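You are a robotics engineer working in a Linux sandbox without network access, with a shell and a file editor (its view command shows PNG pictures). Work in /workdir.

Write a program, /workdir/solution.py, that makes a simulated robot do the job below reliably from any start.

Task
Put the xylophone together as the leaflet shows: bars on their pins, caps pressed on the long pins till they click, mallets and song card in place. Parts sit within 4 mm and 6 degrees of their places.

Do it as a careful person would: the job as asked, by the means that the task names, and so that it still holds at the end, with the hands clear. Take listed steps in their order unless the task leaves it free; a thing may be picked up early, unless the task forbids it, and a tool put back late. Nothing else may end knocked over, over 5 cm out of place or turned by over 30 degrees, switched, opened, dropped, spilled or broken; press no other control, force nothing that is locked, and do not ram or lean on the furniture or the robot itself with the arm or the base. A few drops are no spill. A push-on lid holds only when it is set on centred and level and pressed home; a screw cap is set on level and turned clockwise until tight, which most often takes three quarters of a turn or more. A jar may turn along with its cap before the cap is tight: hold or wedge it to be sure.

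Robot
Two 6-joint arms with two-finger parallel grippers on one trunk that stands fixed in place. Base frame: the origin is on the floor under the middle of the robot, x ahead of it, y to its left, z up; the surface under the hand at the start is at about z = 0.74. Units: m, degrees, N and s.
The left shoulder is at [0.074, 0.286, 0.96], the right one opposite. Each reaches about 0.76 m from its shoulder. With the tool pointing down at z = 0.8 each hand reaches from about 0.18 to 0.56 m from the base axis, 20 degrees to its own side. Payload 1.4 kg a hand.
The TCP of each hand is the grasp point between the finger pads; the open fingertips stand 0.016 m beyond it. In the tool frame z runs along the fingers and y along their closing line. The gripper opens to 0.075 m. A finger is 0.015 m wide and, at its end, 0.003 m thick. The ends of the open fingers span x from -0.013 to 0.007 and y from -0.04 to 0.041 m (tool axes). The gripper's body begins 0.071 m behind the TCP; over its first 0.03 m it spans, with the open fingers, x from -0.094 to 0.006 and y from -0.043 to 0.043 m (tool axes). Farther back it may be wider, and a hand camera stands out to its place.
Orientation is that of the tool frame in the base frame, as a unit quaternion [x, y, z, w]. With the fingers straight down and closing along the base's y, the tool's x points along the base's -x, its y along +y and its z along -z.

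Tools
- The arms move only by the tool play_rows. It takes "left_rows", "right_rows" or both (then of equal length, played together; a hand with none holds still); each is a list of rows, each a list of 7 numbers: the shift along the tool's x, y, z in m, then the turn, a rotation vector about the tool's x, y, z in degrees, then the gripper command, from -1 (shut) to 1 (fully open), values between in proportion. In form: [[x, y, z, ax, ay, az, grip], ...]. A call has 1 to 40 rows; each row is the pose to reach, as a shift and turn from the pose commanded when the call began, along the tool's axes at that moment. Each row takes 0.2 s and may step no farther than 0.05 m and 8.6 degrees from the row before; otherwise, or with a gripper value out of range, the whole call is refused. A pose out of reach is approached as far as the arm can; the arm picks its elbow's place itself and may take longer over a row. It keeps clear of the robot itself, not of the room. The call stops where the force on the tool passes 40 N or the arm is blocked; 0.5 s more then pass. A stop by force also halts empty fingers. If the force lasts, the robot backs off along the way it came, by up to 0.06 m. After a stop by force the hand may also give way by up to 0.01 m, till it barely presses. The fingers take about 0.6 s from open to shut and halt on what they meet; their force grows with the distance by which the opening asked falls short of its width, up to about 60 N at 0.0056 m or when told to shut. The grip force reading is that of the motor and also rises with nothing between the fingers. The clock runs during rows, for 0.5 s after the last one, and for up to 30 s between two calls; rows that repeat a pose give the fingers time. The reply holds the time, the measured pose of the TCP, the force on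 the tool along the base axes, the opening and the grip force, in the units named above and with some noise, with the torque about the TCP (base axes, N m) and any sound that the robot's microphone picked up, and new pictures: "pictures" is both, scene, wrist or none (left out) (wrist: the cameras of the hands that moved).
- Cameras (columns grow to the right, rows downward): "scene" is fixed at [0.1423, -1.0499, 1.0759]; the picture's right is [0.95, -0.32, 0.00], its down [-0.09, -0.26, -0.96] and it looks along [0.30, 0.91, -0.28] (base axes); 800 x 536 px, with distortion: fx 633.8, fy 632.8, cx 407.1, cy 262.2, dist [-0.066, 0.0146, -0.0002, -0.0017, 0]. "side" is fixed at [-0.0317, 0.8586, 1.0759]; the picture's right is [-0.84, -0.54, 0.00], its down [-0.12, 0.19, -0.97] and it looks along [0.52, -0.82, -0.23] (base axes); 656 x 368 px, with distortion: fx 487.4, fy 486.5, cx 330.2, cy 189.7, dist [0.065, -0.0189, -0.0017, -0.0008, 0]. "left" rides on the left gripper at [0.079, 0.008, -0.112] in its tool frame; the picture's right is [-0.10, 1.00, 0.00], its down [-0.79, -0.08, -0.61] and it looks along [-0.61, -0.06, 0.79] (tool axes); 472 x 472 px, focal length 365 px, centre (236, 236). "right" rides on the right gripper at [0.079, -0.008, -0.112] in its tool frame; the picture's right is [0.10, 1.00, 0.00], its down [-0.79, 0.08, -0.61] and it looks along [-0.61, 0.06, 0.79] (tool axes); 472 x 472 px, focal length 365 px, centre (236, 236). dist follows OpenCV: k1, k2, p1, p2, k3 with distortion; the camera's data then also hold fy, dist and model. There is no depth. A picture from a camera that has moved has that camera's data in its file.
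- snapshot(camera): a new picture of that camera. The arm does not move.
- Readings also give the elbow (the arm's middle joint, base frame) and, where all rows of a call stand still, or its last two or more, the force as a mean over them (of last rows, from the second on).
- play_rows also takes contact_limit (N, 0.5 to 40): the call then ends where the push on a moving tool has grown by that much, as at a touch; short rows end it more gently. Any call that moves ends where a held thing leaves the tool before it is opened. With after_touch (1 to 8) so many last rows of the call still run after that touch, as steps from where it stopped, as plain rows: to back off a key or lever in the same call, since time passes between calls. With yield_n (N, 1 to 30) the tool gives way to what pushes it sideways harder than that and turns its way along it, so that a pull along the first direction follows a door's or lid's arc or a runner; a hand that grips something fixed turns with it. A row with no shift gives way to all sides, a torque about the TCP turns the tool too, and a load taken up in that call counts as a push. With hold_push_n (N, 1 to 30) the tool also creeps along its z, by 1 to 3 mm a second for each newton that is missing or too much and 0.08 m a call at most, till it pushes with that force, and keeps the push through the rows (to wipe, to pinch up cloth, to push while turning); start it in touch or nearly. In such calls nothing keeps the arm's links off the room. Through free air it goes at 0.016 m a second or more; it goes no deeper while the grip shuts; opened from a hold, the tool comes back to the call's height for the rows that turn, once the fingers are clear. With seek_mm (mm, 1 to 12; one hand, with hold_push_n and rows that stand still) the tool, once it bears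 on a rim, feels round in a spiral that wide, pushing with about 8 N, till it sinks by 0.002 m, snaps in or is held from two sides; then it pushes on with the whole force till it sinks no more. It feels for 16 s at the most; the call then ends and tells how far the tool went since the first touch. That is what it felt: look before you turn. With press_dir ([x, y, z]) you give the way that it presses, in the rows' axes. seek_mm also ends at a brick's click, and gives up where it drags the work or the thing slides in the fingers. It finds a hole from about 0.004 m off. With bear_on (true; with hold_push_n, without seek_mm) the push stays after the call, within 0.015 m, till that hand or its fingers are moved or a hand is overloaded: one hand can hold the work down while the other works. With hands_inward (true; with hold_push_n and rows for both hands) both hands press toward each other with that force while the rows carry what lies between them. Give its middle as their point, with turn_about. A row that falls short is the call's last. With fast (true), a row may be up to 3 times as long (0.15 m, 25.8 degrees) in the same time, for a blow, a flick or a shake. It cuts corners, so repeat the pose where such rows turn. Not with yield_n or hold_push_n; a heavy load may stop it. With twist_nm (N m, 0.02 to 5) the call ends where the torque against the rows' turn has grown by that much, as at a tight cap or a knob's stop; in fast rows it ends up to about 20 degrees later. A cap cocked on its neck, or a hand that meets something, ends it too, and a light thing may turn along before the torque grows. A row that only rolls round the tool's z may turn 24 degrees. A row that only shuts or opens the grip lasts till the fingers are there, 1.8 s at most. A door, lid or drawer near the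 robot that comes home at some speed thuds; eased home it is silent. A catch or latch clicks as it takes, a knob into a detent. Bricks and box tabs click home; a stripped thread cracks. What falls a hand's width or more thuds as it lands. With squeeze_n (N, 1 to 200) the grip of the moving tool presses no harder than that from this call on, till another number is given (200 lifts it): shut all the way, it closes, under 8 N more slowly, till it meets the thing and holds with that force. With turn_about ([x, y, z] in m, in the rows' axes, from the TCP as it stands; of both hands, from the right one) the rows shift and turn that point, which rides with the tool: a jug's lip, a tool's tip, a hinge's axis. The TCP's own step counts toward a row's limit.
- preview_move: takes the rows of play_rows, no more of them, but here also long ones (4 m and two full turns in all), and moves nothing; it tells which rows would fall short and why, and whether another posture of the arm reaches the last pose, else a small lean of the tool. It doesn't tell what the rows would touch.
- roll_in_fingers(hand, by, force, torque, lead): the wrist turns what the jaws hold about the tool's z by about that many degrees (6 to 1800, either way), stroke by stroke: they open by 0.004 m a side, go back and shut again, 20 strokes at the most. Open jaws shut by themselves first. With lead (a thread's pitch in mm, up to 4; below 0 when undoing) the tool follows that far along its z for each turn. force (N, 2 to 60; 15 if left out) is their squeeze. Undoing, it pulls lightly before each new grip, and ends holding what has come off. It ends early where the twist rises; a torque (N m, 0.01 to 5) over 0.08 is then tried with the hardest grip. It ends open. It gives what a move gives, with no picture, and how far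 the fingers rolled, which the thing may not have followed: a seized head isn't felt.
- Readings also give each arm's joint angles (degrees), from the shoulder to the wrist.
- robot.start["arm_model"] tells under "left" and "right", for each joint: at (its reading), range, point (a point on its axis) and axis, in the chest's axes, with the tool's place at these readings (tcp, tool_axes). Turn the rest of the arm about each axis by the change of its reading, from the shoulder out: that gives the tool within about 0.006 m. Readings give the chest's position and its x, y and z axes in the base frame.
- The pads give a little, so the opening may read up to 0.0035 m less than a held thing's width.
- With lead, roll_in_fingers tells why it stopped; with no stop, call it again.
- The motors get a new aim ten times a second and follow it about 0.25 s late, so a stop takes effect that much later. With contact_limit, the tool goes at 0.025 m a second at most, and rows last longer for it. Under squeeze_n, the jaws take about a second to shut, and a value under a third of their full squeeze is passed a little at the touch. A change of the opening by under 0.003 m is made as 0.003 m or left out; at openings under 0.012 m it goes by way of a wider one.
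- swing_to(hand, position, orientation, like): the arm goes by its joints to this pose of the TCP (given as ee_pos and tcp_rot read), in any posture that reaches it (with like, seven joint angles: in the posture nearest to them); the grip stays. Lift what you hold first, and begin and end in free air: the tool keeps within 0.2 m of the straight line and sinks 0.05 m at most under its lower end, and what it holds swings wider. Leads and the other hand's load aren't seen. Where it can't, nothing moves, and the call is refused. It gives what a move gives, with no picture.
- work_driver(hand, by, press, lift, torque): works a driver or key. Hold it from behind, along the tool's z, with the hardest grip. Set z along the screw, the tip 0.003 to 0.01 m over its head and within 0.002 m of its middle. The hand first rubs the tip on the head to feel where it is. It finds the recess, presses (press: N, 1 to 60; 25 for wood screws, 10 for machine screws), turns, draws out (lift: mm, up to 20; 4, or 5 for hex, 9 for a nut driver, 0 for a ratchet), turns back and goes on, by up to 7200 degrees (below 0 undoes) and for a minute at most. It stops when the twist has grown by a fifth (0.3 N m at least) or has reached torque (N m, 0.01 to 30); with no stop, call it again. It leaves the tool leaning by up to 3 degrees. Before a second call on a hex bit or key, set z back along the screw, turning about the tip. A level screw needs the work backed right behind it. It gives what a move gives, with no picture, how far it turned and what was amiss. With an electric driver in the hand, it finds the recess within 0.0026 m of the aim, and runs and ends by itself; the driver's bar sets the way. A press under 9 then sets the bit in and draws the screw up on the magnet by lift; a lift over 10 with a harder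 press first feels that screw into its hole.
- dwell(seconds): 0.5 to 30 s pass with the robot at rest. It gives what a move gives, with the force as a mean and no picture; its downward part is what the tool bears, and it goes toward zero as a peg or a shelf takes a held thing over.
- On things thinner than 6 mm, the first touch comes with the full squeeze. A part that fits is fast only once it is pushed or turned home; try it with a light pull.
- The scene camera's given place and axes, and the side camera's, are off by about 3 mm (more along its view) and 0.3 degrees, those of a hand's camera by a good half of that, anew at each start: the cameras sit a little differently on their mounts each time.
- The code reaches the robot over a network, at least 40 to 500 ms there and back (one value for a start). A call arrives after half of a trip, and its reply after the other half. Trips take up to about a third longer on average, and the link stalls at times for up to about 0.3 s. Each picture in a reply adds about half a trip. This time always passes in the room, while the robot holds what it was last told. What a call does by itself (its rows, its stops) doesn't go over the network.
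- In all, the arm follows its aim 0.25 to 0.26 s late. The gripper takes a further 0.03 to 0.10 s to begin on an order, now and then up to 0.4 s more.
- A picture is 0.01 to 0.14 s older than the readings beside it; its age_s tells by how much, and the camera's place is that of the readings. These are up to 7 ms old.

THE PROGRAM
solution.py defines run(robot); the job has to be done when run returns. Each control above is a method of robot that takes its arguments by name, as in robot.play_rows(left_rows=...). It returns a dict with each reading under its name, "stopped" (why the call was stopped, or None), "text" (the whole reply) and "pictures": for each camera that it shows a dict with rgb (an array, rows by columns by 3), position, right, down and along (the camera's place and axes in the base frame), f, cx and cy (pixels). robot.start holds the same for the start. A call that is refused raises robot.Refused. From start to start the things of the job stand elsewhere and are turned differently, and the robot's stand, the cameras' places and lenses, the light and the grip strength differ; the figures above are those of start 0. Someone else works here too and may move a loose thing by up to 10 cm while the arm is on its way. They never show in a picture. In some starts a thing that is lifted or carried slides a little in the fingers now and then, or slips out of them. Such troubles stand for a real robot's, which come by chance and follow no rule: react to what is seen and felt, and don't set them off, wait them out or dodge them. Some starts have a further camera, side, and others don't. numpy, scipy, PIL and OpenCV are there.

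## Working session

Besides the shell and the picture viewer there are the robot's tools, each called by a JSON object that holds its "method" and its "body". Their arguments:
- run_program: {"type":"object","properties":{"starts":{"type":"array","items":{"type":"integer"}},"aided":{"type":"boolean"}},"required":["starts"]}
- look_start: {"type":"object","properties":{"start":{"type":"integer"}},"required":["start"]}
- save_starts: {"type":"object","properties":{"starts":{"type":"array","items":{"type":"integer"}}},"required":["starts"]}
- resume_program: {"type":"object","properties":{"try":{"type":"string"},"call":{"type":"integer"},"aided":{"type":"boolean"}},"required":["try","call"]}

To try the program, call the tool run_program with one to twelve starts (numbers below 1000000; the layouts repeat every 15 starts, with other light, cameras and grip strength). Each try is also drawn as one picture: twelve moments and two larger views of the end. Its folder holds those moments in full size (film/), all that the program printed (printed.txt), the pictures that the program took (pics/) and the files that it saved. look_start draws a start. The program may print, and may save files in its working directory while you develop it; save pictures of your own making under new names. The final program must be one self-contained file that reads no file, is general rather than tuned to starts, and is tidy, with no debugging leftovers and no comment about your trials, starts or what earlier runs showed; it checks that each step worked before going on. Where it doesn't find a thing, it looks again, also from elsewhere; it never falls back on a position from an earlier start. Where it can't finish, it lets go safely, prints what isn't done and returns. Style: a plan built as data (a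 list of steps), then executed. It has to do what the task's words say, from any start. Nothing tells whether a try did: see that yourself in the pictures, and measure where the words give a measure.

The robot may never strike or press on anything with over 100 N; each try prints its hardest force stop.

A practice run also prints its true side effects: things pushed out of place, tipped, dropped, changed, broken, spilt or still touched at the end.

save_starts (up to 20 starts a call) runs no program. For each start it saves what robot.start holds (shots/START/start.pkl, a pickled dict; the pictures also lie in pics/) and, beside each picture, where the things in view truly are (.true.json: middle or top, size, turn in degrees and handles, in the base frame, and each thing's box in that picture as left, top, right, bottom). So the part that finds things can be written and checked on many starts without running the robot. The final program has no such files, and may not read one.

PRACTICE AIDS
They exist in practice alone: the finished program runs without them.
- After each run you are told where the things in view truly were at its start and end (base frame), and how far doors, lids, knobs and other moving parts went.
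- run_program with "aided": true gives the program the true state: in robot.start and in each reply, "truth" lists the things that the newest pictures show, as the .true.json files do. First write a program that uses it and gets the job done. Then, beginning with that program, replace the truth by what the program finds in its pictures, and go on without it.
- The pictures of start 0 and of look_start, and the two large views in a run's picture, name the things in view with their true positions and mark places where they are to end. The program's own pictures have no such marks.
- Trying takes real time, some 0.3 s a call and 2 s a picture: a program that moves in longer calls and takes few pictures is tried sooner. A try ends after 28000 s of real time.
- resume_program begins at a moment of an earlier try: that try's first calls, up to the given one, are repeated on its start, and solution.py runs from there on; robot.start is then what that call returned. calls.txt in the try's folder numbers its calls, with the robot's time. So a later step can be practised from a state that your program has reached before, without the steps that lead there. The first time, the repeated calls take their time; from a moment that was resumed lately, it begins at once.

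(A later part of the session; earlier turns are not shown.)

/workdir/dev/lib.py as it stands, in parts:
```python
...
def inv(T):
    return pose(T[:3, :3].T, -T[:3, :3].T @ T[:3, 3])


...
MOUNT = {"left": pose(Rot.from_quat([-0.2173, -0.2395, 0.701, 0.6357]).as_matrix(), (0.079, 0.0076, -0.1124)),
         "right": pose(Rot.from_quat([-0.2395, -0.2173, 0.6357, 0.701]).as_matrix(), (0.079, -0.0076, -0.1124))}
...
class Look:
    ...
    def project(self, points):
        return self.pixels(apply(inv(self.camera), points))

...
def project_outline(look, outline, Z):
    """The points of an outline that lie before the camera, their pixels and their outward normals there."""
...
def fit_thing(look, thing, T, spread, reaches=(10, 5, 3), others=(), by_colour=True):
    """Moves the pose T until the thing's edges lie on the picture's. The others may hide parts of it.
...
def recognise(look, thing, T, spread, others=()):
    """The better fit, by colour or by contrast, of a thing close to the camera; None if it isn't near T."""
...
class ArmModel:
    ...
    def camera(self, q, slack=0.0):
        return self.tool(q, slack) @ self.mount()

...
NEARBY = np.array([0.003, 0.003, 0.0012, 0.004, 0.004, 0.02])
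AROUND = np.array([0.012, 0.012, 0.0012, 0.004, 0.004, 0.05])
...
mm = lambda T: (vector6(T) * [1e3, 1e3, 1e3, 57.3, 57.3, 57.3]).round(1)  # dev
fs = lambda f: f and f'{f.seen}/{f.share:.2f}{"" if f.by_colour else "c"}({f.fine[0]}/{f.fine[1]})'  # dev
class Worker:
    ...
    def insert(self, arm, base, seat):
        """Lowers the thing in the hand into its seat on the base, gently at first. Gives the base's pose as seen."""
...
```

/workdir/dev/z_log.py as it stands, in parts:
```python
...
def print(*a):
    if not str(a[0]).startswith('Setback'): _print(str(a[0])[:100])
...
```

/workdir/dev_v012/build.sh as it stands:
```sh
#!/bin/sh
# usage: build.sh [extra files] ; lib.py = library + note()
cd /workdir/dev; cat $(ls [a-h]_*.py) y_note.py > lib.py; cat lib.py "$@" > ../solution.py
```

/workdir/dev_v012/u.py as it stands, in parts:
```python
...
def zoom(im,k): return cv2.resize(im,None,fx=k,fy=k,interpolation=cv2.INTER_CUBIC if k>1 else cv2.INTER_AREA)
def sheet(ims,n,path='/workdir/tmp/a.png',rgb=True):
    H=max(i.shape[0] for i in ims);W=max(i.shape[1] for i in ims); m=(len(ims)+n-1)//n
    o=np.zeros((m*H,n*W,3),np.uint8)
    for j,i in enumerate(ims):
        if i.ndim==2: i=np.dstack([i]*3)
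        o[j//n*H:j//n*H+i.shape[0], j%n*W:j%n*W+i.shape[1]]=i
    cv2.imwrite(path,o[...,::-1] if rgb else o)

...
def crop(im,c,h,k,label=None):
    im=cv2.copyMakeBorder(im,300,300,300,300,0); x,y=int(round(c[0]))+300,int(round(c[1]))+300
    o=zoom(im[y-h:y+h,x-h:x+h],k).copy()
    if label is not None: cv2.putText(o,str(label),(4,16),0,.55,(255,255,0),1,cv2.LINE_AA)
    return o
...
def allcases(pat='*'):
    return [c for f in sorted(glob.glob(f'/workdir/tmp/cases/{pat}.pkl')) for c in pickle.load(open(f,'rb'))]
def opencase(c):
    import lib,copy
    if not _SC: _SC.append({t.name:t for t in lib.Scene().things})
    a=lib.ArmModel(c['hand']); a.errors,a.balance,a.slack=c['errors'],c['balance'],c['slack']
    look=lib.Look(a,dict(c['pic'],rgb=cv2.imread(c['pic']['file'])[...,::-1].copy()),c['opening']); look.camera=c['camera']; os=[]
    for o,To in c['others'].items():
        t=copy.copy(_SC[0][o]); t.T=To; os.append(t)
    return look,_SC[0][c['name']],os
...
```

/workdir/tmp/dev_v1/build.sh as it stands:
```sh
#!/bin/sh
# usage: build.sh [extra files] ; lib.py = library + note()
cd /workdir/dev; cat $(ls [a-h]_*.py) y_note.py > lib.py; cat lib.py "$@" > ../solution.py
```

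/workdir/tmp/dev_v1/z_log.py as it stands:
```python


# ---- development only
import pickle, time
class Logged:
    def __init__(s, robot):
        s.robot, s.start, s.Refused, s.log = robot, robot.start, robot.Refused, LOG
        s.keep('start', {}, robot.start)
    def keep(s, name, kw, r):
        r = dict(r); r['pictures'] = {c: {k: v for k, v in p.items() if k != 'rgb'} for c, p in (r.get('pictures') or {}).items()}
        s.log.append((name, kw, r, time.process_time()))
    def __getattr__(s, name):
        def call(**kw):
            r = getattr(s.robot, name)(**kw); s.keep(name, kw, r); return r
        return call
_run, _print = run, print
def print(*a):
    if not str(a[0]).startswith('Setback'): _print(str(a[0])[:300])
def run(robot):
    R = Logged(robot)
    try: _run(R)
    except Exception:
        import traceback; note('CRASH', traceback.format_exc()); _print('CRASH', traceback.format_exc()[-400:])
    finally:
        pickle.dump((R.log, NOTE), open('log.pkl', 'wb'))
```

```bash
cd /workdir; cat dev/c_vision.py
```

```text
# ----------------------------------------------------------------------------- pictures

# Material: lowest and highest hue in degrees, and least saturation, with the table balanced to grey.
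MATERIALS = {"red": (-8, 9, 0.42), "orange": (15, 30, 0.67), "yellow": (41, 63, 0.53), "green": (86, 120, 0.28),
             "teal": (163, 187, 0.27), "blue": (202, 229, 0.3), "purple": (252, 294, 0.22), "pink": (-42, -8, 0.19),
             "felt": (-12, 12, 0.3), "wood": (28, 62, 0.2), "warm": (14, 64, 0.24)}
IN_GLARE = {"red": (-7, 7, 0.24), "orange": (10, 21, 0.28), "green": (82, 115, 0.2), "teal": (145, 185, 0.17)}
SCATTER = np.random.default_rng(0).standard_normal((1500, 6)) * (np.arange(1500) > 0)[:, None]


def ramp(x, low, high):
    return np.clip((x - low) / (high - low), 0, 1)


def hue_and_saturation(rgb):
    hsv = cv2.cvtColor(rgb, cv2.COLOR_RGB2HSV)
    return (hsv[..., 0] + 50) % 360 - 50, hsv[..., 1] * hsv[..., 2] / (hsv[..., 2] + 3)


def likeness(hue, saturation, material):
    return np.max([ramp(np.minimum(hue - low, high - hue), -2, 2) * ramp(saturation, least - 0.04, least + 0.04)
                   for low, high, least in (table[material] for table in (MATERIALS, IN_GLARE) if material in table)], 0)


def finger_hulls(opening):
    """Convex point sets, in the tool frame, that cover the fingers and the gripper's body."""
    hulls = []
    for s in (-1, 1):
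        tip, middle, top = ([(x, s * (opening / 2 + y), z) for x in (back, 0.006) for y in (0, thick)]
                            for back, thick, z in ((-0.006, 0.003, 0.016), (-0.029, 0.008, -0.008), (-0.08, 0.029, -0.06)))
        hulls += [tip + middle, middle + top]
    return hulls + [[(x, y, z) for x in (-0.094, 0.007) for y in (-0.05, 0.05) for z in (-0.062, -0.11)]]


class Look:
    """One picture of a hand camera, with the joint angles that it was taken at."""

    def __init__(self, arm, picture, opening):
        self.arm, self.raw = arm, np.asarray(picture["rgb"])
        self.f, self.centre = picture["f"], np.array([picture["cx"], picture["cy"]]) - 0.3
        self.size = np.array(self.raw.shape[1::-1])
        axes = Rot.from_matrix(np.array([picture[k] for k in ("right", "down", "along")]).T).as_matrix()
        self.q = inverse(arm.hand, pose(axes, picture["position"]) @ inv(MOUNT[arm.hand]))
        self.slack = arm.slack
        self.gripper = np.zeros(self.raw.shape[:2], np.uint8)
        for hull in finger_hulls(opening):
            self.paint(self.gripper, apply(inv(MOUNT[arm.hand]), hull))
        self.gripper[int(self.centre[1] + 0.42 * self.f):] = 1
        self.gripper = cv2.dilate(self.gripper, np.ones((13, 13), np.uint8))
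        self.camera = arm.camera(self.q, self.slack)

    @property
    def rgb(self):
        return self.raw * self.arm.balance

    def pixels(self, X):
        return X[..., :2] / np.maximum(X[..., 2:], 0.01) * self.f + self.centre

    def project(self, points):
        return self.pixels(apply(inv(self.camera), points))

    def on_plane(self, uv, z):
        rays = np.c_[(np.asarray(uv, float) - self.centre) / self.f, np.ones(len(uv))] @ self.camera[:3, :3].T
        return self.camera[:3, 3] + rays * (z - self.camera[2, 3]) / np.minimum(rays[:, 2:], -0.02)

    def paint(self, mask, X):
        if X[:, 2].max() > 0.02:
            cv2.fillConvexPoly(mask, cv2.convexHull(np.round(self.pixels(X)).astype(np.int32)), 1)

    def covered(self, things):
        """The pixels that the gripper or these things hide."""
        if not things:
            return self.gripper
        mask = np.zeros_like(self.gripper)
        for thing in things:
            for box in thing.boxes:
                self.paint(mask, apply(inv(self.camera) @ thing.T, box.corners))
        return cv2.dilate(mask, np.ones((7, 7), np.uint8)) | self.gripper

    def clear(self, uv, mask, border=4):
        ok = (uv.min(-1) > border) & ((self.size - uv).min(-1) > border + 1)
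        ok[ok] = mask[np.round(uv[ok][:, 1]).astype(int), np.round(uv[ok][:, 0]).astype(int)] == 0
        return ok

    def table_pixels(self):
        uv = np.stack(np.meshgrid(*[np.arange(8, n - 8, 8) for n in self.size]), -1).reshape(-1, 2)
        where, rgb = self.on_plane(uv, TABLE), self.raw[uv[:, 1], uv[:, 0]] + 1.0
        return rgb[self.clear(uv, self.gripper) & (np.abs(where[:, :2] - (0.44, 0.1)) < (0.24, 0.55)).all(1)
                   & (np.ptp(rgb, axis=1) < 0.25 * rgb.max(1))]

    def table_level(self):
        rgb = self.table_pixels()
        return np.median(rgb) if len(rgb) > 20 else 140.0

    def sample(self, uv):
        uv = uv.astype(np.float32)
        return cv2.remap(self.raw, uv[..., 0], uv[..., 1], cv2.INTER_LINEAR,
                         borderMode=cv2.BORDER_REPLICATE) * self.arm.balance


def find_edges(look, uv, normal, reach, material, mask):
    """How far along each normal the material ends, in pixels; NaN where it shows no clean edge."""
    steps = np.arange(-reach - 3, reach + 4)
    line = uv[:, None] + steps[:, None] * normal[:, None]
    along = normal[:, None, ::-1] * (1, -1)
    colour = (look.sample(line) + look.sample(line + along) + look.sample(line - along)) / 3
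    hue, saturation = hue_and_saturation(colour)
    if material == "white":
        level = np.log(colour.min(-1) + 10)
        score = np.minimum(4 * (level[:, 1:-5] - level[:, 5:-1]), 1) * (saturation[:, 1:-5] < 0.22)
        score += 0.5 * (level[:, 2:-4] - level[:, 4:-2]) * (score > 0)
    else:
        like = likeness(hue, saturation, material)
        score = (like[:, :-6] + like[:, 1:-5] + like[:, 2:-4] - like[:, 4:-2] - like[:, 5:-1] - like[:, 6:]) / 3
    free = look.clear(line, mask, 1)
    score = score * (free[:, :-6] & free[:, 6:])
    best = np.argmax(score - 0.25 * np.abs(steps[3:-3]) / reach, 1)
    rows = np.arange(len(uv))
    window = colour[rows[:, None], best[:, None] + np.arange(7)]
    inside, outside = window[:, :2].mean(1), window[:, -2:].mean(1)
    if material == "white":
        slope = np.maximum(-np.diff(window.min(-1), axis=1), 0) ** 2
        offset = slope @ np.arange(-2.5, 3) / (slope.sum(1) + 1e-6)
    else:
        apart = inside - unit(outside) * (inside * unit(outside)).sum(1, keepdims=True)
        share = (window * apart[:, None]).sum(-1) / ((apart * apart).sum(1)[:, None] + 1e-6)
        offset = np.clip(share[:, 1:-1], 0, 1).sum(1) - 2.5
    return np.where(score[rows, best] > 0.55, steps[3:-3][best] + offset, np.nan)


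def contrast(look, uv, normal):
    """How much the colour changes across these pixels."""
    a, b = (np.log(look.sample(uv + side * normal) + 15) for side in (-0.75, 0.75))
    return norm(a - b)


def find_contrast(look, uv, normal, reach):
    """How far along each normal the nearest strong edge of any kind lies; NaN where there is none."""
    steps = np.arange(-reach - 0.5, reach + 1, 0.5)
    strength = contrast(look, uv[:, None] + steps[:, None] * normal[:, None], normal[:, None])
    best = 1 + np.argmax((strength * (1 - 0.5 * (steps / reach) ** 2))[:, 1:-1], 1)
    before, peak, after = (strength[np.arange(len(uv)), best + k] for k in (-1, 0, 1))
    offset = steps[best] + 0.25 * (before - after) / (before - 2 * peak + after - 1e-9)
    return np.where((peak > 0.1) & (peak >= np.maximum(before, after)), offset, np.nan)


def hidden(points, eye, boxes):
    """Which points lie behind one of the boxes, given as pose and half size, as seen from the eye."""
    T, half = np.array([inv(T) for T, _ in boxes]), np.array([half for _, half in boxes])[:, None]
    start = np.einsum("bij,nj->bni", T[:, :3, :3], points) + T[:, None, :3, 3]
    way = (T[:, :3, :3] @ eye + T[:, :3, 3])[:, None] - start + 1e-12
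    first, last = np.sort([(-half - start) / way, (half - start) / way], 0)
    return (np.maximum(first.max(-1), 0) < np.minimum(last.min(-1), 1)).any(0)


class Fit:
    """A thing as one picture shows it: its pose in the camera, how sure that is, and how much of it was seen.

    surprise tells how far it lies from where it was looked for, in variances.
    """

    def __init__(self, look, thing, in_camera, information, seen, expected, surprise):
        self.look, self.thing, self.in_camera, self.information = look, thing, in_camera, information
        self.seen, self.share, self.surprise = seen, seen / expected, surprise
        self.T = look.camera @ in_camera


def project_outline(look, outline, Z):
    """The points of an outline that lie before the camera, their pixels and their outward normals there."""
    points, run, out = outline(inv(Z)[:3, 3])
    uv = look.pixels(apply(Z, points))
    normal = unit(look.pixels(apply(Z, points + 1e-4 * run)) - uv)[:, ::-1] * (1, -1)
    normal *= np.where(((look.pixels(apply(Z, points + 1e-4 * out)) - uv) * normal).sum(1, keepdims=True) < 0, -1, 1)
    depth = apply(Z, points)[:, 2]
    ok = (depth > 0.04) & (depth < (1.0 if outline.material else 0.26))
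    return points[ok], uv[ok], normal[ok]


def visible(look, thing, outline, Z, others, mask):
    """The same, without the points that are hidden."""
    points, uv, normal = project_outline(look, outline, Z)
    ok = look.clear(uv + 3 * normal, mask) & look.clear(uv - 3 * normal, mask)
    if outline.material is None:
        ok = look.clear(uv, look.gripper * (thing.kind != "cap"))
        boxes = [(box.T, box.half - 0.0006) for box in thing.boxes if thing.kind == "frame"]
        boxes += [(inv(look.camera @ Z) @ other.T @ box.T, box.half + 0.001) for other in others for box in other.boxes]
        if boxes and ok.any():
            ok[ok] = ~hidden(points[ok], inv(Z)[:3, 3], boxes)
    return points[ok], uv[ok], normal[ok]


def match_outline(look, thing, outline, Z, reach, others, mask):
    """Rows of a model point, the pixel where it is found or NaN, the normal, and whether that went by colour."""
    points, uv, normal = visible(look, thing, outline, Z, others, mask)
    if not len(points):
        return np.zeros((0, 8))
    offset = (find_edges(look, uv, normal, reach, outline.material, mask) if outline.material
              else find_contrast(look, uv, normal, reach))
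    return np.c_[points, uv + offset[:, None] * normal, normal, np.full(len(uv), outline.material is not None)]


def best_pose(look, points, normal, Z, covariance):
    """The pose, near Z as the covariance has it, at which these points meet most edges."""
    best = np.zeros(6)
    for scale in (1.3, 0.3) if len(points) else ():
        tried = best + scale * SCATTER
        moves = tried @ np.linalg.cholesky(covariance).T
        uv = look.pixels(apply(Z, points + moves[:, None, :3] + np.cross(moves[:, None, 3:], points)))
        k = np.argmax(5 * np.minimum(contrast(look, uv, normal[None]), 0.2).sum(1) - 0.5 * (tried ** 2).sum(1))
        best = tried[k]
    return Z @ step6(np.linalg.cholesky(covariance) @ best)


def fit_thing(look, thing, T, spread, reaches=(10, 5, 3), others=(), by_colour=True):
    """Moves the pose T until the thing's edges lie on the picture's. The others may hide parts of it.

    spread is the covariance of T, or its six standard deviations, in the thing's own axes.
    """
    prior = np.linalg.inv(spread if np.ndim(spread) == 2 else np.diag(np.square(spread)))
    mask = look.covered(others)
    Z = start = inv(look.camera) @ T
    swell, information, searched = 0.0, np.zeros((6, 6)), False
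    outlines = (thing.outlines if by_colour else thing.edges) + thing.details
    fine = [outline for outline in outlines if not outline.material]
    for reach in reaches:
        if reach <= 4 and fine and not searched:
            points, _, normal = map(np.concatenate, zip(*[visible(look, thing, o, Z, others, mask) for o in fine]))
            Z, searched = best_pose(look, points, normal, Z, np.linalg.inv(prior + 0.1 * information)), True
        expected = np.concatenate([np.zeros((0, 8))] + [match_outline(look, thing, o, Z, reach, others, mask)
                                                        for o in outlines if o.material or reach <= 4])
        matches = expected[np.isfinite(expected[:, 3])]
        if len(matches) < 8:
            continue
        points, target, normal, coloured = matches[:, :3], matches[:, 3:5], matches[:, 5:7], matches[:, 7]
        for scale in np.geomspace(max(reach / 2, 1.0), max(reach / 8, 0.7), 5):
            X = apply(Z, points)
            miss = ((look.pixels(X) - target) * normal).sum(1) + swell * coloured
            slope = np.c_[normal, -(normal * X[:, :2]).sum(1) / X[:, 2]] * look.f / X[:, 2:] @ Z[:3, :3]
            J = np.c_[slope, np.cross(points, slope), coloured]
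            weight = 1 / (1 + (miss / scale) ** 2) ** 2
            H = J.T @ (J * weight[:, None]) + np.diag([0] * 6 + [8.0])
            gradient = J.T @ (weight * miss) + np.r_[prior @ vector6(inv(start) @ Z), 8.0 * swell]
            move = -np.linalg.solve(H + np.pad(prior, (0, 1)), gradient)
            Z, swell = Z @ step6(move[:6]), swell + move[6]
        information = H[:6, :6] - np.outer(H[:6, 6], H[6, :6]) / H[6, 6]
    if len(matches) < 8:
        return None
    moved = vector6(inv(start) @ Z)
    fit = Fit(look, thing, Z, information, int((np.abs(miss) < 1.3).sum()), len(expected), moved @ prior @ moved)
    fit.debug = (points, target, normal, coloured, miss, swell)  # dev
    fit.by_colour, fit.fine = by_colour, (int((np.abs(miss[coloured == 0]) < 1.3).sum()), int((expected[:, 7] == 0).sum()))  # dev
    return fit


def recognise(look, thing, T, spread, others=()):
    """The better fit, by colour or by contrast, of a thing close to the camera; None if it isn't near T."""
    fits = [fit_thing(look, thing, T, spread, (14, 7, 3, 2), others, False)]
    if thing.kind != "cap":
        fits.append(fit_thing(look, thing, T, spread, (14, 7, 4, 3), others))
    return max((fit for fit in fits if fit and fit.share > 0.5), default=None,
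               key=lambda fit: fit.share - min(0.015 * fit.surprise, 0.15))


# ----------------------------------------------------------------------------- the table from above

CELL, GRID_ORIGIN, GRID_SHAPE = 0.003, np.array([0.15, -0.75]), (550, 250)
CELLS = GRID_ORIGIN + CELL * np.stack(np.meshgrid(np.arange(GRID_SHAPE[1]), np.arange(GRID_SHAPE[0])), -1)


def from_above(look, height):
    """A picture laid onto a level plane: the cells that it covers, their colours, and how well it sees each."""
    first = np.maximum(((look.camera[1::-1, 3] - GRID_ORIGIN[::-1] - 0.6) / CELL).astype(int), 0)
    region = np.s_[first[0]:first[0] + int(1.2 / CELL), first[1]:]
    C = inv(look.camera)
    X = CELLS[region].astype(np.float32) @ C[:3, :2].T.astype(np.float32) + np.float32(apply(C, UP * (TABLE + height)))
    uv, distance = look.pixels(X), norm(X)
    seen = look.clear(uv, look.gripper, 2) & (X[..., 2] > 0.03) & (distance < 0.65)
    return region, look.sample(uv), seen * (look.camera[2, 3] - TABLE - height) / distance ** 4


class TopView:
    """What several pictures show on a level plane."""

    def __init__(self, looks, height):
        rows, numbers = [], np.arange(np.prod(GRID_SHAPE)).reshape(GRID_SHAPE)
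        for look in looks:
            region, rgb, weight = from_above(look, height)
            seen = weight > 0
            rows.append([numbers[region][seen], weight[seen], rgb.min(-1)[seen] / look.table_level()]
                        + [part[seen] for part in hue_and_saturation(rgb)])
        self.cells, self.weight, self.white, self.hue, self.saturation = map(np.concatenate, zip(*rows))

    def average(self, like):
        """From -1 for no to 1 for yes, for each cell; 0 where no picture saw it."""
        total, weight = (np.bincount(self.cells, w, np.prod(GRID_SHAPE)) for w in (self.weight * (2 * like - 1), self.weight))
        return np.float32(total / (weight + 0.2)).reshape(GRID_SHAPE)

    def of(self, *materials):
        return self.average(np.max([ramp(self.white, 1.2, 1.4) if m == "white" else likeness(self.hue, self.saturation, m)
                                    for m in materials], 0))


def footprint(thing, grow=0.0, T=None):
    """The cells under a thing."""
    mask = np.zeros(GRID_SHAPE, np.uint8)
    for box in thing.boxes:
        corners = apply(thing.T if T is None else T, Box(box.T[:3, 3], box.half + grow, yaw_of(box.T)).corners)
        cv2.fillConvexPoly(mask, cv2.convexHull(np.round((corners[:, :2] - GRID_ORIGIN) / CELL).astype(np.int32)), 1)
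    return mask > 0


def search_shape(layers, angles, allowed=None, count=1):
    """Best level poses for a pattern. Each layer is an evidence map, a box in the pattern, a rim and a weight."""
    radius = int(max(norm(box.corners[:, :2]).max() + rim for _, box, rim, _ in layers) / CELL) + 1
    grid = CELL * np.stack(np.meshgrid(np.arange(-radius, radius + 1), np.arange(-radius, radius + 1), [0]), -1)[:, :, 0]
    best, best_angle = np.full(GRID_SHAPE, -9.0), np.zeros(GRID_SHAPE)
    for angle in angles:
        score = 0
        for layer, box, rim, weight in layers:
            local = (grid @ rz(angle) - box.T[:3, 3]) @ box.T[:3, :3]
            outside = (np.abs(local[..., :2]) - box.half[:2]).max(-1)
            inner, band = ramp(outside, CELL / 2, -CELL / 2), 1.0 * ((outside > CELL / 2) & (outside < rim))
            kernel = inner / inner.sum() - band / max(band.sum(), 1)
            score = score + weight / 2 * cv2.filter2D(layer, -1, kernel, borderType=cv2.BORDER_CONSTANT)
        best_angle[score > best] = angle
        best = np.maximum(best, score)
    if allowed is not None:
        best[~allowed] = -9
    found = []
    for _ in range(count):
        cell = np.unravel_index(best.argmax(), GRID_SHAPE)
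        found.append((best[cell], flat(*CELLS[cell], best_angle[cell])))
        best[norm(CELLS - CELLS[cell]) < 0.02] = -9
    return found


def cap_evidence(looks, height=0.012):
    """For each cell, how much brighter a white disc there is than most of what lies around it."""
    total, weights = np.zeros(GRID_SHAPE), np.full(GRID_SHAPE, 0.2)
    around = np.round(ring(0.014, 0, 8)[:, :2] / CELL).astype(int)
    for look in looks:
        region, rgb, weight = from_above(look, height)
        rgb = cv2.blur(rgb, (3, 3))
        white = rgb.min(-1)
        rim = np.sort([np.roll(white, tuple(d), (0, 1)) for d in around], 0)[-3]
        weight = weight * cv2.erode((weight > 0).astype(np.uint8), np.ones((5, 5), np.uint8))
        brighter = white / np.maximum(rim, 0.8 * look.table_level()) - 1
        total[region] += weight * np.clip(brighter, 0, 0.4) * (hue_and_saturation(rgb)[1] < 0.15)
        weights[region] += weight
    return total / weights


# ----------------------------------------------------------------------------- calibration

# What an arm's readings leave out: joint offsets, its foot's pose, its camera's pose, sag per N m, and backlash.
ERROR_MEAN = np.r_[np.zeros(8), -0.003, np.radians([0, -0.85, 0]), np.zeros(6),
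                   np.radians([0, 0.08, 0, 0.3, 0, 0]), np.radians([-0.09, -0.07, -0.02, -0.06, -0.19, -0.13])]
ERROR_SPREAD = np.r_[np.radians([0.5, 1, 1.5, 3, 2, 3]), 0.011, 0.004, 0.005, np.radians([0.3, 0.4, 0.1]),
                     [0.002] * 3, np.radians([0.2] * 3), np.radians([0.01, 0.08, 0.2, 0.6, 0.6, 0.5]),
                     np.radians([0.05] * 6)]
VIEW_NOISE = np.diag(np.r_[[0.0004] * 3, np.radians([0.1] * 3)] ** 2)
LEVEL_MOVES = np.eye(6)[:, [0, 1, 5]]


class ArmModel:
    """Tells where an arm's tool and camera truly are for given readings. slack is each joint's last way, -1 to 1."""

    def __init__(self, hand):
        self.hand, self.errors = hand, ERROR_MEAN.copy()
        self.slack, self.balance = np.zeros(6), np.ones(3, np.float32)

    def foot(self):
        return pose(p=PAN_AXIS[self.hand]) @ step6(self.errors[6:12]) @ pose(p=-PAN_AXIS[self.hand])

    def bend(self, q, slack):
        e = self.errors
        return np.degrees(e[:6] + e[18:24] * gravity_torque(self.hand, q) + e[24:] * slack)

    def tool(self, q, slack=0.0):
        return self.foot() @ forward(self.hand, q + self.bend(q, slack))

    def camera(self, q, slack=0.0):
        return self.tool(q, slack) @ self.mount()

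    def mount(self):
        return MOUNT[self.hand] @ step6(self.errors[12:18])

    def camera_slopes(self, q, slack):
        """How the camera moves with each of the errors, as twists in the base frame."""
        _, points, axes = chain(self.hand, q + self.bend(q, slack))
        joints = adjoint(self.foot()) @ np.r_[np.cross(points, axes).T, axes.T]
        return np.c_[joints, adjoint(pose(p=PAN_AXIS[self.hand])), adjoint(self.camera(q, slack)),
                     joints * gravity_torque(self.hand, q), joints * slack]

    def angles(self, T, slack=0.0):
        """The readings at which the tool truly has the pose T, as far as the joints allow; NaN if it is too far."""
        bent = q = inverse(self.hand, inv(self.foot()) @ T)
        for _ in range(2):
            q = bent - self.bend(q, slack)
        return np.clip(q, LIMITS[:, 0] + 1, LIMITS[:, 1] - 1)


def fit_weight(fit):
    """A fit's information once the unsteadiness of the arm is allowed for."""
    A = adjoint(inv(fit.in_camera))
    return np.linalg.solve(np.eye(6) + fit.information @ A @ VIEW_NOISE @ A.T, fit.information)


def calibrate(arms, fits):
    """Adjusts the arms' errors, and the poses of the things lying flat on the table, to agree with all fits."""
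    things = list({fit.thing.name: fit.thing for fit in fits}.values())
    n = len(ERROR_SPREAD)
    size = n * len(arms) + 3 * len(things)
    weights = [fit_weight(fit) for fit in fits]
    for scale in (3000.0, 1000.0, 300.0, 100.0, 30.0, 30.0):
        prior = np.r_[np.tile(ERROR_SPREAD ** -2, len(arms)), np.ones(3 * len(things))]
        H = np.diag(prior)
        gradient = prior * np.r_[np.concatenate([a.errors - ERROR_MEAN for a in arms]), np.zeros(3 * len(things))]
        views = {v: (v.arm.camera(v.q, v.slack), v.arm.camera_slopes(v.q, v.slack)) for v in {f.look for f in fits}}
        for fit, weight in zip(fits, weights):
            camera, slopes = views[fit.look]
            miss = vector6(inv(camera @ fit.in_camera) @ fit.thing.T)
            J = np.zeros((6, size))
            J[:, n * arms.index(fit.look.arm):][:, :n] = -adjoint(inv(fit.thing.T)) @ slopes
            J[:, n * len(arms) + 3 * things.index(fit.thing):][:, :3] = LEVEL_MOVES
            fit.miss = miss @ weight @ miss
            weight = weight / (1 + fit.miss / scale)
            H += J.T @ weight @ J
            gradient += J.T @ weight @ miss
        move = -np.linalg.solve(H, gradient)
        for k, arm in enumerate(arms):
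            arm.errors = arm.errors + move[n * k:][:n]
        for k, thing in enumerate(things):
            thing.T = thing.T @ step6(LEVEL_MOVES @ move[n * len(arms) + 3 * k:][:3])


def balance_colours(arm, looks):
    """Finds the gains that make the table grey in this arm's camera."""
    rgb = np.concatenate([look.table_pixels() for look in looks if look.arm is arm])
    arm.balance = np.float32(1 / np.median(rgb / rgb.mean(1, keepdims=True), 0))


def first_bar_fits(look, bars):
    """Fits of the bars that lie wholly in a picture, needing only a rough idea of where the camera is."""
    hue, saturation = hue_and_saturation(cv2.GaussianBlur(look.rgb, (0, 0), 1.0))
    edge = cv2.dilate(np.pad(look.gripper[3:-3, 3:-3], 3, constant_values=1), np.ones((3, 3), np.uint8)) > 0
    fits = []
    for bar in bars:
        blobs = (likeness(hue, saturation, COLOURS[bar.index]) > 0.5).astype(np.uint8)
        count, labels, stats, _ = cv2.connectedComponentsWithStats(blobs)
        for k in range(1, count):
            if stats[k, cv2.CC_STAT_AREA] < 400 or edge[labels == k].any():
                continue
            points = look.on_plane(np.argwhere(labels == k)[:, ::-1], TABLE + BAR_HEIGHT / 2)
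            (x, y), (a, b), angle = cv2.minAreaRect(points[:, :2].astype(np.float32))
            if 0.65 < max(a, b) / bar_length(bar.index) < 1.5 and min(a, b) < 0.06 and 0.1 < x < 0.95:
                T = flat(x, y, angle + 90 * (b > a))
                fit = fit_thing(look, bar, T, [0.04] * 3 + [0.08] * 3, (20, 10, 5, 3))
                if fit and fit.share > 0.75 and abs(fit.T[2, 3] - TABLE) < 0.05:
                    fits.append(fit)
    return fits
```

```bash
cd /workdir; cd dev; ./build.sh z_log.py; cd ..; (time python tmp/mk.py $(cd runs; ls -d 015_*)) 2>&1 | tail -18; sed -n 426,462p runs/015_start74/notes.txt | cut -c1-170
```

```text
015_start69 246
015_start70 237
015_start71 269
015_start72 255
015_start73 228
015_start74 275
015_start75 249
015_start76 225
015_start77 239
015_start78 274
015_start79 252
015_start80 253

real	0m27.232s
user	0m24.772s
sys	0m1.234s
780 press 18 snap [-1.8  1.6 -3.5  0.4  0.5 -0. ]
783 saved press a cap on the purple bar's long pin 1356
783 STROKE cap 4 right press [ 0.7566 -0.1589  0.7402] 0 -> [ 0.6368 -0.1515  0.7402] 0
788 sight cap 4 None None FAR
788 SETBACK press a cap on the pink bar's long pin the cap 4 is not where it was
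795 found cap 4 [ 0.7565 -0.1577  0.7403] 0 [82]
795 STROKE cap 4 right press [ 0.7565 -0.1577  0.7403] 0 -> [ 0.6367 -0.1505  0.7403] 0
797 sight cap 4 None None FAR
797 SETBACK press a cap on the pink bar's long pin the cap 4 is not where it was
805 found cap 4 [ 0.7561 -0.1587  0.7406] 0 [80]
805 STROKE cap 4 right press [ 0.7561 -0.1587  0.7406] 0 -> [ 0.6363 -0.1513  0.7406] 0
807 sight cap 4 None None FAR
807 SETBACK press a cap on the pink bar's long pin the cap 4 is not where it was
866 STROKE cap 4 right press [ 0.7563 -0.1589  0.7402] 0 -> [ 0.6365 -0.1515  0.7402] 0
869 sight cap 4 None None FAR
869 SETBACK press a cap on the pink bar's long pin the cap 4 is not where it was
876 found cap 4 [ 0.7563 -0.1577  0.7403] 0 [82]
876 STROKE cap 4 right press [ 0.7563 -0.1577  0.7403] 0 -> [ 0.6366 -0.1505  0.7403] 0
878 sight cap 4 50/0.62c(50/80) [-3.7 -1.2  3.7 -0.  -0.1 -0. ] FAR
884 down [ 3.4 -9.4  3.1  0.2 -0.   0.1] [ -2.5913  -0.5761 -10.1946]
886 drag [ -5.7286  -2.1913 -12.5815]
893 found cap 4 [ 0.7544 -0.1536  0.7399] 0 [55]
893 SETBACK press a cap on the pink bar's long pin the cap 4 did not come along
893 STROKE cap 4 right press [ 0.7544 -0.1536  0.7399] 0 -> [ 0.6346 -0.1472  0.7399] 0
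896 sight cap 4 None None FAR
896 SETBACK press a cap on the pink bar's long pin the cap 4 is not where it was
955 STROKE cap 4 right press [ 0.7532 -0.1541  0.7401] 0 -> [ 0.6358 -0.1788  0.7401] 0
958 sight cap 4 60/0.74c(60/81) [-0.5  1.3  3.4 -0.  -0.1 -0. ] 
962 down [ 0.6 -0.7  1.9 -2.6 -1.  -0.1] [ 1.7431  0.6608 -0.9741]
964 drag [-2.1842 -0.5903 -3.6239]
965 drag [-3.2529 -0.6942 -5.1761]
966 drag [-4.2152 -0.1954 -6.4908]
967 drag [-4.3964  0.1089 -6.209 ]
968 drag [-4.0256  0.1854 -6.2732]
969 drag [-4.5016  0.1932 -6.0253]
970 drag [-4.7247  0.9833 -6.0334]
971 drag [-5.0742  0.5339 -5.8885]
```

```bash
cd /workdir; cat > tmp/w2.py <<'E'
import sys; sys.path.insert(0,'/workdir/dev')
from u import *; import lib; from lib import *
ims=[]
for run,call in [a.split(':') for a in sys.argv[1:]]:
    for c in allcases('*_start'+run):
        if c['call']==int(call) and c['what'] in('sight',):
            look,t,os=opencase(c); k=5
            im=zoom(np.clip(look.rgb,0,255).astype(np.uint8),k)
            for ol in t.edges:
                _,uv,_=project_outline(look,ol,inv(look.camera)@c['T'])
                for p in uv: cv2.circle(im,tuple(np.round(((p+.5)*k-.5)*16).astype(int).tolist()),10,(0,255,255),-1,cv2.LINE_AA,4)
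            ctr=look.project(c['T'][None,:3,3])[0]*k
            im=crop(im,ctr,230,1,run+':'+call)
            rough=fit_thing(look,t,c['T'],AROUND,(60,30,12),os)
            fs_=[rough]+[fit_thing(look,t,T,NEARBY,(14,7,3,2),os,False) for T in (c['T'],rough.T if rough else c['T'])]
            print(run,call,t.name,[(fs(f),f and mm(inv(c['T'])@f.T)[:3]) for f in fs_])
            ims.append(im)
sheet(ims,3)
E
python tmp/w2.py 74:788 74:797 74:878 74:896 74:958; grep -n "sight cap.* None" runs/01[45]*/notes.txt | cut -c1-120
```

```text
74 788 cap 4 [('19/0.79(0/0)', array([-0.2,  0.7,  1.9])), ('35/0.43c(35/81)', array([2.3, 0.7, 0.7])), ('30/0.37c(30/81)', array([-1.7,  1.7,  2.5]))]
74 797 cap 4 [('19/0.79(0/0)', array([-0.7, -1.7,  1.6])), ('22/0.28c(22/80)', array([-0. , -2.7,  0.6])), ('29/0.36c(29/80)', array([-2.1, -0.6,  2.2]))]
74 878 cap 4 [('19/0.79(0/0)', array([-0.1, -2.1,  1.6])), ('38/0.47c(38/80)', array([ 1.2, -2. ,  1.2])), ('50/0.62c(50/80)', array([-3.7, -1.2,  3.7]))]
74 896 cap 4 [('19/0.79(0/0)', array([0.8, 0.7, 1.9])), ('22/0.27c(22/81)', array([2.2, 1.1, 0.7])), ('22/0.27c(22/81)', array([0.2, 1.6, 2.1]))]
74 958 cap 4 [('18/0.75(0/0)', array([3.3, 0. , 1.6])), ('60/0.74c(60/81)', array([-0.5,  1.3,  3.4])), ('56/0.69c(56/81)', array([-0.8,  1.4,  3.5]))]
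runs/014_start59/notes.txt:427:730 sight cap 8 None None
runs/015_start72/notes.txt:339:605 sight cap 4 None None FAR
runs/015_start74/notes.txt:429:788 sight cap 4 None None FAR
runs/015_start74/notes.txt:433:797 sight cap 4 None None FAR
runs/015_start74/notes.txt:437:807 sight cap 4 None None FAR
runs/015_start74/notes.txt:440:869 sight cap 4 None None FAR
runs/015_start74/notes.txt:450:896 sight cap 4 None None FAR
```

View /workdir/tmp/a.png

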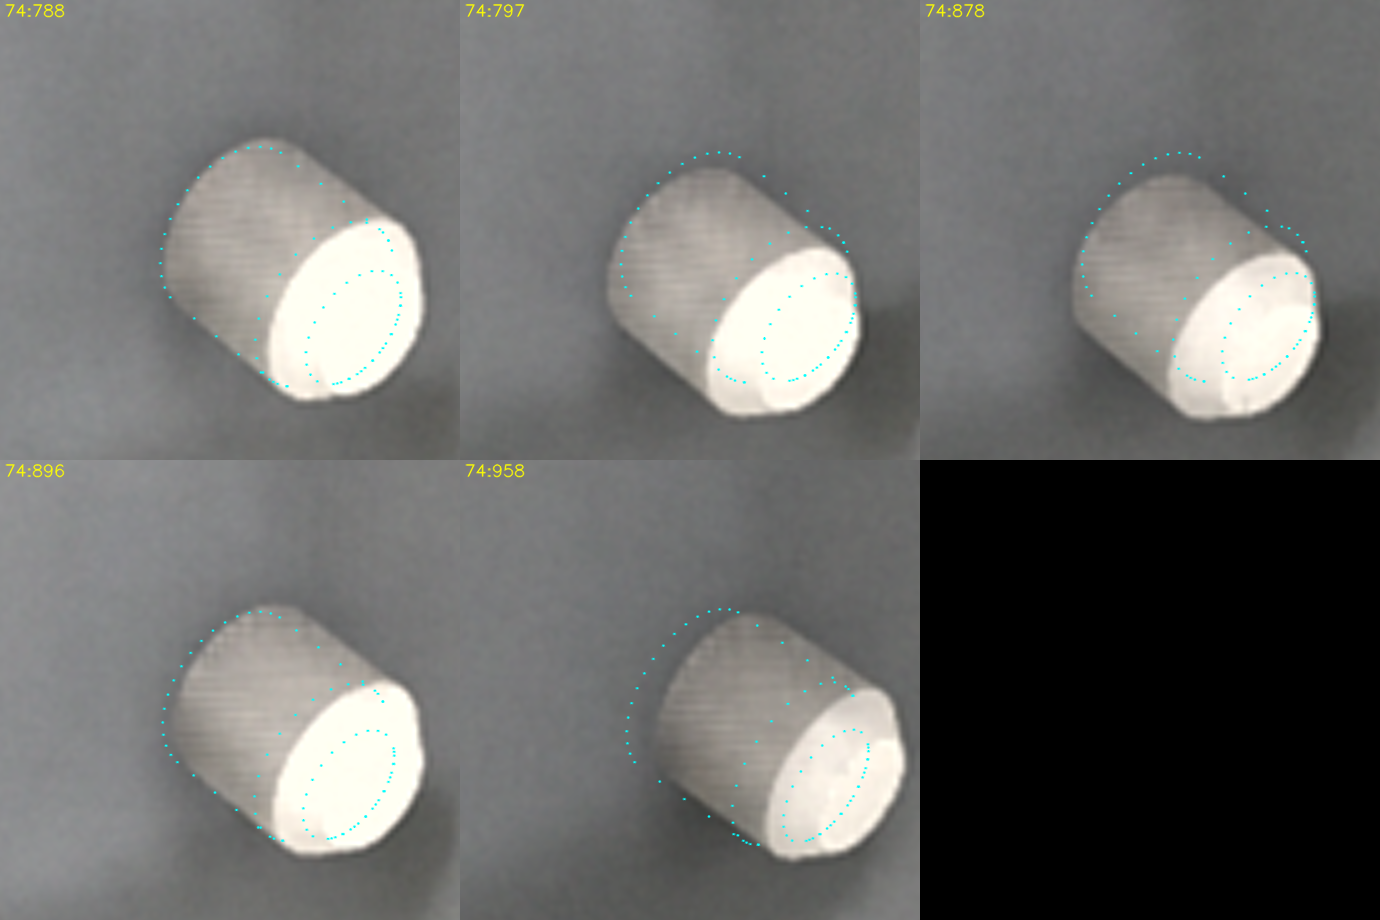

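```bash
cd /workdir; cat > tmp/w3.py <<'E'
import sys; sys.path.insert(0,'/workdir/dev')
from u import *; import lib; from lib import *
LOOSE=np.array([0.004,0.004,0.004,0.004,0.004,0.02])
rows=[]
for c in allcases('01[45]_*'):
    if c['what']=='sight' and c['name'].startswith('cap'):
        look,t,os=opencase(c); T=c['T']
        rough=fit_thing(look,t,T,AROUND,(60,30,12),os)
        near=recognise(look,t,T,NEARBY,os); far=rough and recognise(look,t,rough.T,NEARBY,os); lo=rough and recognise(look,t,rough.T,LOOSE,os)
        fit = far if far and (not near or far.share > near.share + 0.05) else near
        a=mm(inv(T)@fit.T)[:3] if fit else np.full(3,np.nan); b=mm(inv(T)@lo.T)[:3] if lo else np.full(3,np.nan)
        tilt=np.degrees(np.arccos(-(look.camera@inv(MOUNT[c['hand']]))[2,2]))
        rows.append([fit.share if fit else 0,lo.share if lo else 0,*a,*b,tilt])
        if not fit or not lo or abs(fit.share-lo.share)>.1 or np.abs(a-b).max()>2: print(c['run'],c['call'],round(tilt),fs(fit),a,fs(lo),b)
R=np.array(rows); print(len(R),np.nanmean(R,0),np.nanstd(R,0))
E
python tmp/w3.py
```

```text
014_start58 86 10 55/0.65c(55/85) [-0.1  0.5  0.7] 64/0.75c(64/85) [-0.9  1.   2.2]
014_start59 730 64 53/0.65c(53/81) [-1.9  1.1  4.1] 58/0.72c(58/81) [-5.6  2.1  6. ]
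014_start59 739 64 61/0.75c(61/81) [-0.5 -2.5  4.1] 72/0.89c(72/81) [-2.8 -0.5  5.6]
014_start59 765 30 52/0.64c(52/81) [-1.6  2.7  1.8] 65/0.80c(65/81) [-4.2  1.9  4.4]
014_start62 109 10 53/0.63c(53/84) [-0.4 -0.1  0.9] 63/0.75c(63/84) [-1.  -1.5  3.4]
014_start64 459 10 59/0.69c(59/85) [-0.6 -0.8  1.1] 60/0.71c(60/85) [-1.9 -0.   3.5]
014_start64 494 10 55/0.64c(55/86) [ 0.2 -0.2  1.3] 61/0.71c(61/86) [-1.5 -0.1  4.2]
014_start64 527 10 59/0.69c(59/86) [ 0.6 -0.2  1.5] 60/0.70c(60/86) [-0.2 -1.6  4.2]
014_start64 669 19 50/0.61c(50/82) [-0.1  0.2  0.3] 58/0.72c(58/81) [-1.3  0.2  5.8]
015_start69 526 10 67/0.78c(67/86) [ 0.5 -0.8  0.8] 58/0.67c(58/86) [-0.2 -0.8  1.9]
015_start72 543 10 52/0.60c(52/86) [-0.9 -0.5  0.4] 61/0.71c(61/86) [-2.5 -1.4  3.3]
015_start72 605 20 None [nan nan nan] None [nan nan nan]
015_start74 502 10 56/0.66c(56/85) [-0.6 -0.   1. ] 53/0.62c(53/85) [-2.   0.1  3.1]
015_start74 547 10 47/0.55c(47/86) [-0.6 -0.7  0.8] 55/0.64c(55/86) [-1.7 -1.6  3.1]
015_start74 788 58 None [nan nan nan] 67/0.83c(67/81) [-9.2  3.4  7.7]
015_start74 797 58 None [nan nan nan] 65/0.81c(65/80) [-9.5  1.6  7.3]
015_start74 807 58 None [nan nan nan] 69/0.86c(69/80) [-8.5  2.8  7.5]
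015_start74 869 58 None [nan nan nan] 66/0.81c(66/81) [-8.5  3.5  7.5]
015_start74 878 57 50/0.62c(50/80) [-3.7 -1.2  3.7] 58/0.72c(58/80) [-8.7  1.   7. ]
015_start74 896 57 None [nan nan nan] 65/0.80c(65/81) [-9.7  3.7  8.3]
015_start74 958 64 60/0.74c(60/81) [-0.5  1.3  3.4] 68/0.84c(68/81) [-4.2  2.3  5.1]
015_start78 597 10 61/0.72c(61/85) [-1.7  0.9  1.1] 62/0.73c(62/85) [-2.6  1.9  3.3]
015_start79 586 30 62/0.76c(62/82) [-2.  -0.   0.5] 53/0.65c(53/82) [-2.5 -0.   0.9]
251 [ 0.7523  0.7741 -0.3363  0.0412  0.878  -1.1404  0.1112  2.0376 18.3901] [ 0.1376  0.0839  1.0759  0.9317  0.5506  1.745   1.1933  1.288  12.7381]
```

```bash
cd /workdir; cat tmp/ed.py; cat > tmp/w3.py <<'E'
import sys; sys.path.insert(0,'/workdir/dev')
from u import *; import lib; from lib import *
LOOSE=np.array([0.004,0.004,0.004,0.004,0.004,0.02])
rows=[]
for c in allcases('01[45]_*'):
    if c['what']=='sight' and not c['name'].startswith('cap'):
        look,t,os=opencase(c); T=c['T']
        rough=fit_thing(look,t,T,AROUND,(60,30,12),os)
        near=recognise(look,t,T,NEARBY,os); far=rough and recognise(look,t,rough.T,NEARBY,os); lo=rough and recognise(look,t,rough.T,LOOSE,os)
        fit = far if far and (not near or far.share > near.share + 0.05) else near
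        a=mm(inv(T)@fit.T)[:3] if fit else np.full(3,np.nan); b=mm(inv(T)@lo.T)[:3] if lo else np.full(3,np.nan)
        tilt=np.degrees(np.arccos(-(look.camera@inv(MOUNT[c['hand']]))[2,2]))
        rows.append([fit.share if fit else 0,lo.share if lo else 0,*a,*b,tilt])
        if not fit or lo and lo.share>fit.share+.08: print(c['run'],c['call'],c['name'],round(tilt),fs(fit),a,fs(lo),b)
R=np.array(rows); print(len(R),np.nanmean(R,0),np.nanstd(R,0))
E
python tmp/w3.py
```

```text
def sub(path,a,b,n=1):
    path='/workdir/dev/'+path; s=open(path).read(); assert s.count(a)>=1,(path,a); assert n==0 or s.count(a)==n,(path,a,s.count(a)); open(path,'w').write(s.replace(a,b))
def between(path,a,b,new):
    path='/workdir/dev/'+path; s=open(path).read(); i=s.index(a); j=len(s) if b is None else s.index(b,i); open(path,'w').write(s[:i]+new+s[j:])
014_start67 140 red bar 10 None [nan nan nan] None [nan nan nan]
015_start69 464 pink bar 20 None [nan nan nan] None [nan nan nan]
015_start70 677 mallet 1 15 None [nan nan nan] None [nan nan nan]
015_start74 357 green bar 20 None [nan nan nan] None [nan nan nan]
015_start80 242 green bar 10 None [nan nan nan] None [nan nan nan]
412 [ 0.9421  0.9368 -0.0813  0.0514  0.3054 -0.1106  0.0462  0.4793 20.1042] [ 0.1208  0.1385  2.3061  3.1019  0.9355  2.5102  3.1318  1.3083 12.5965]
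```

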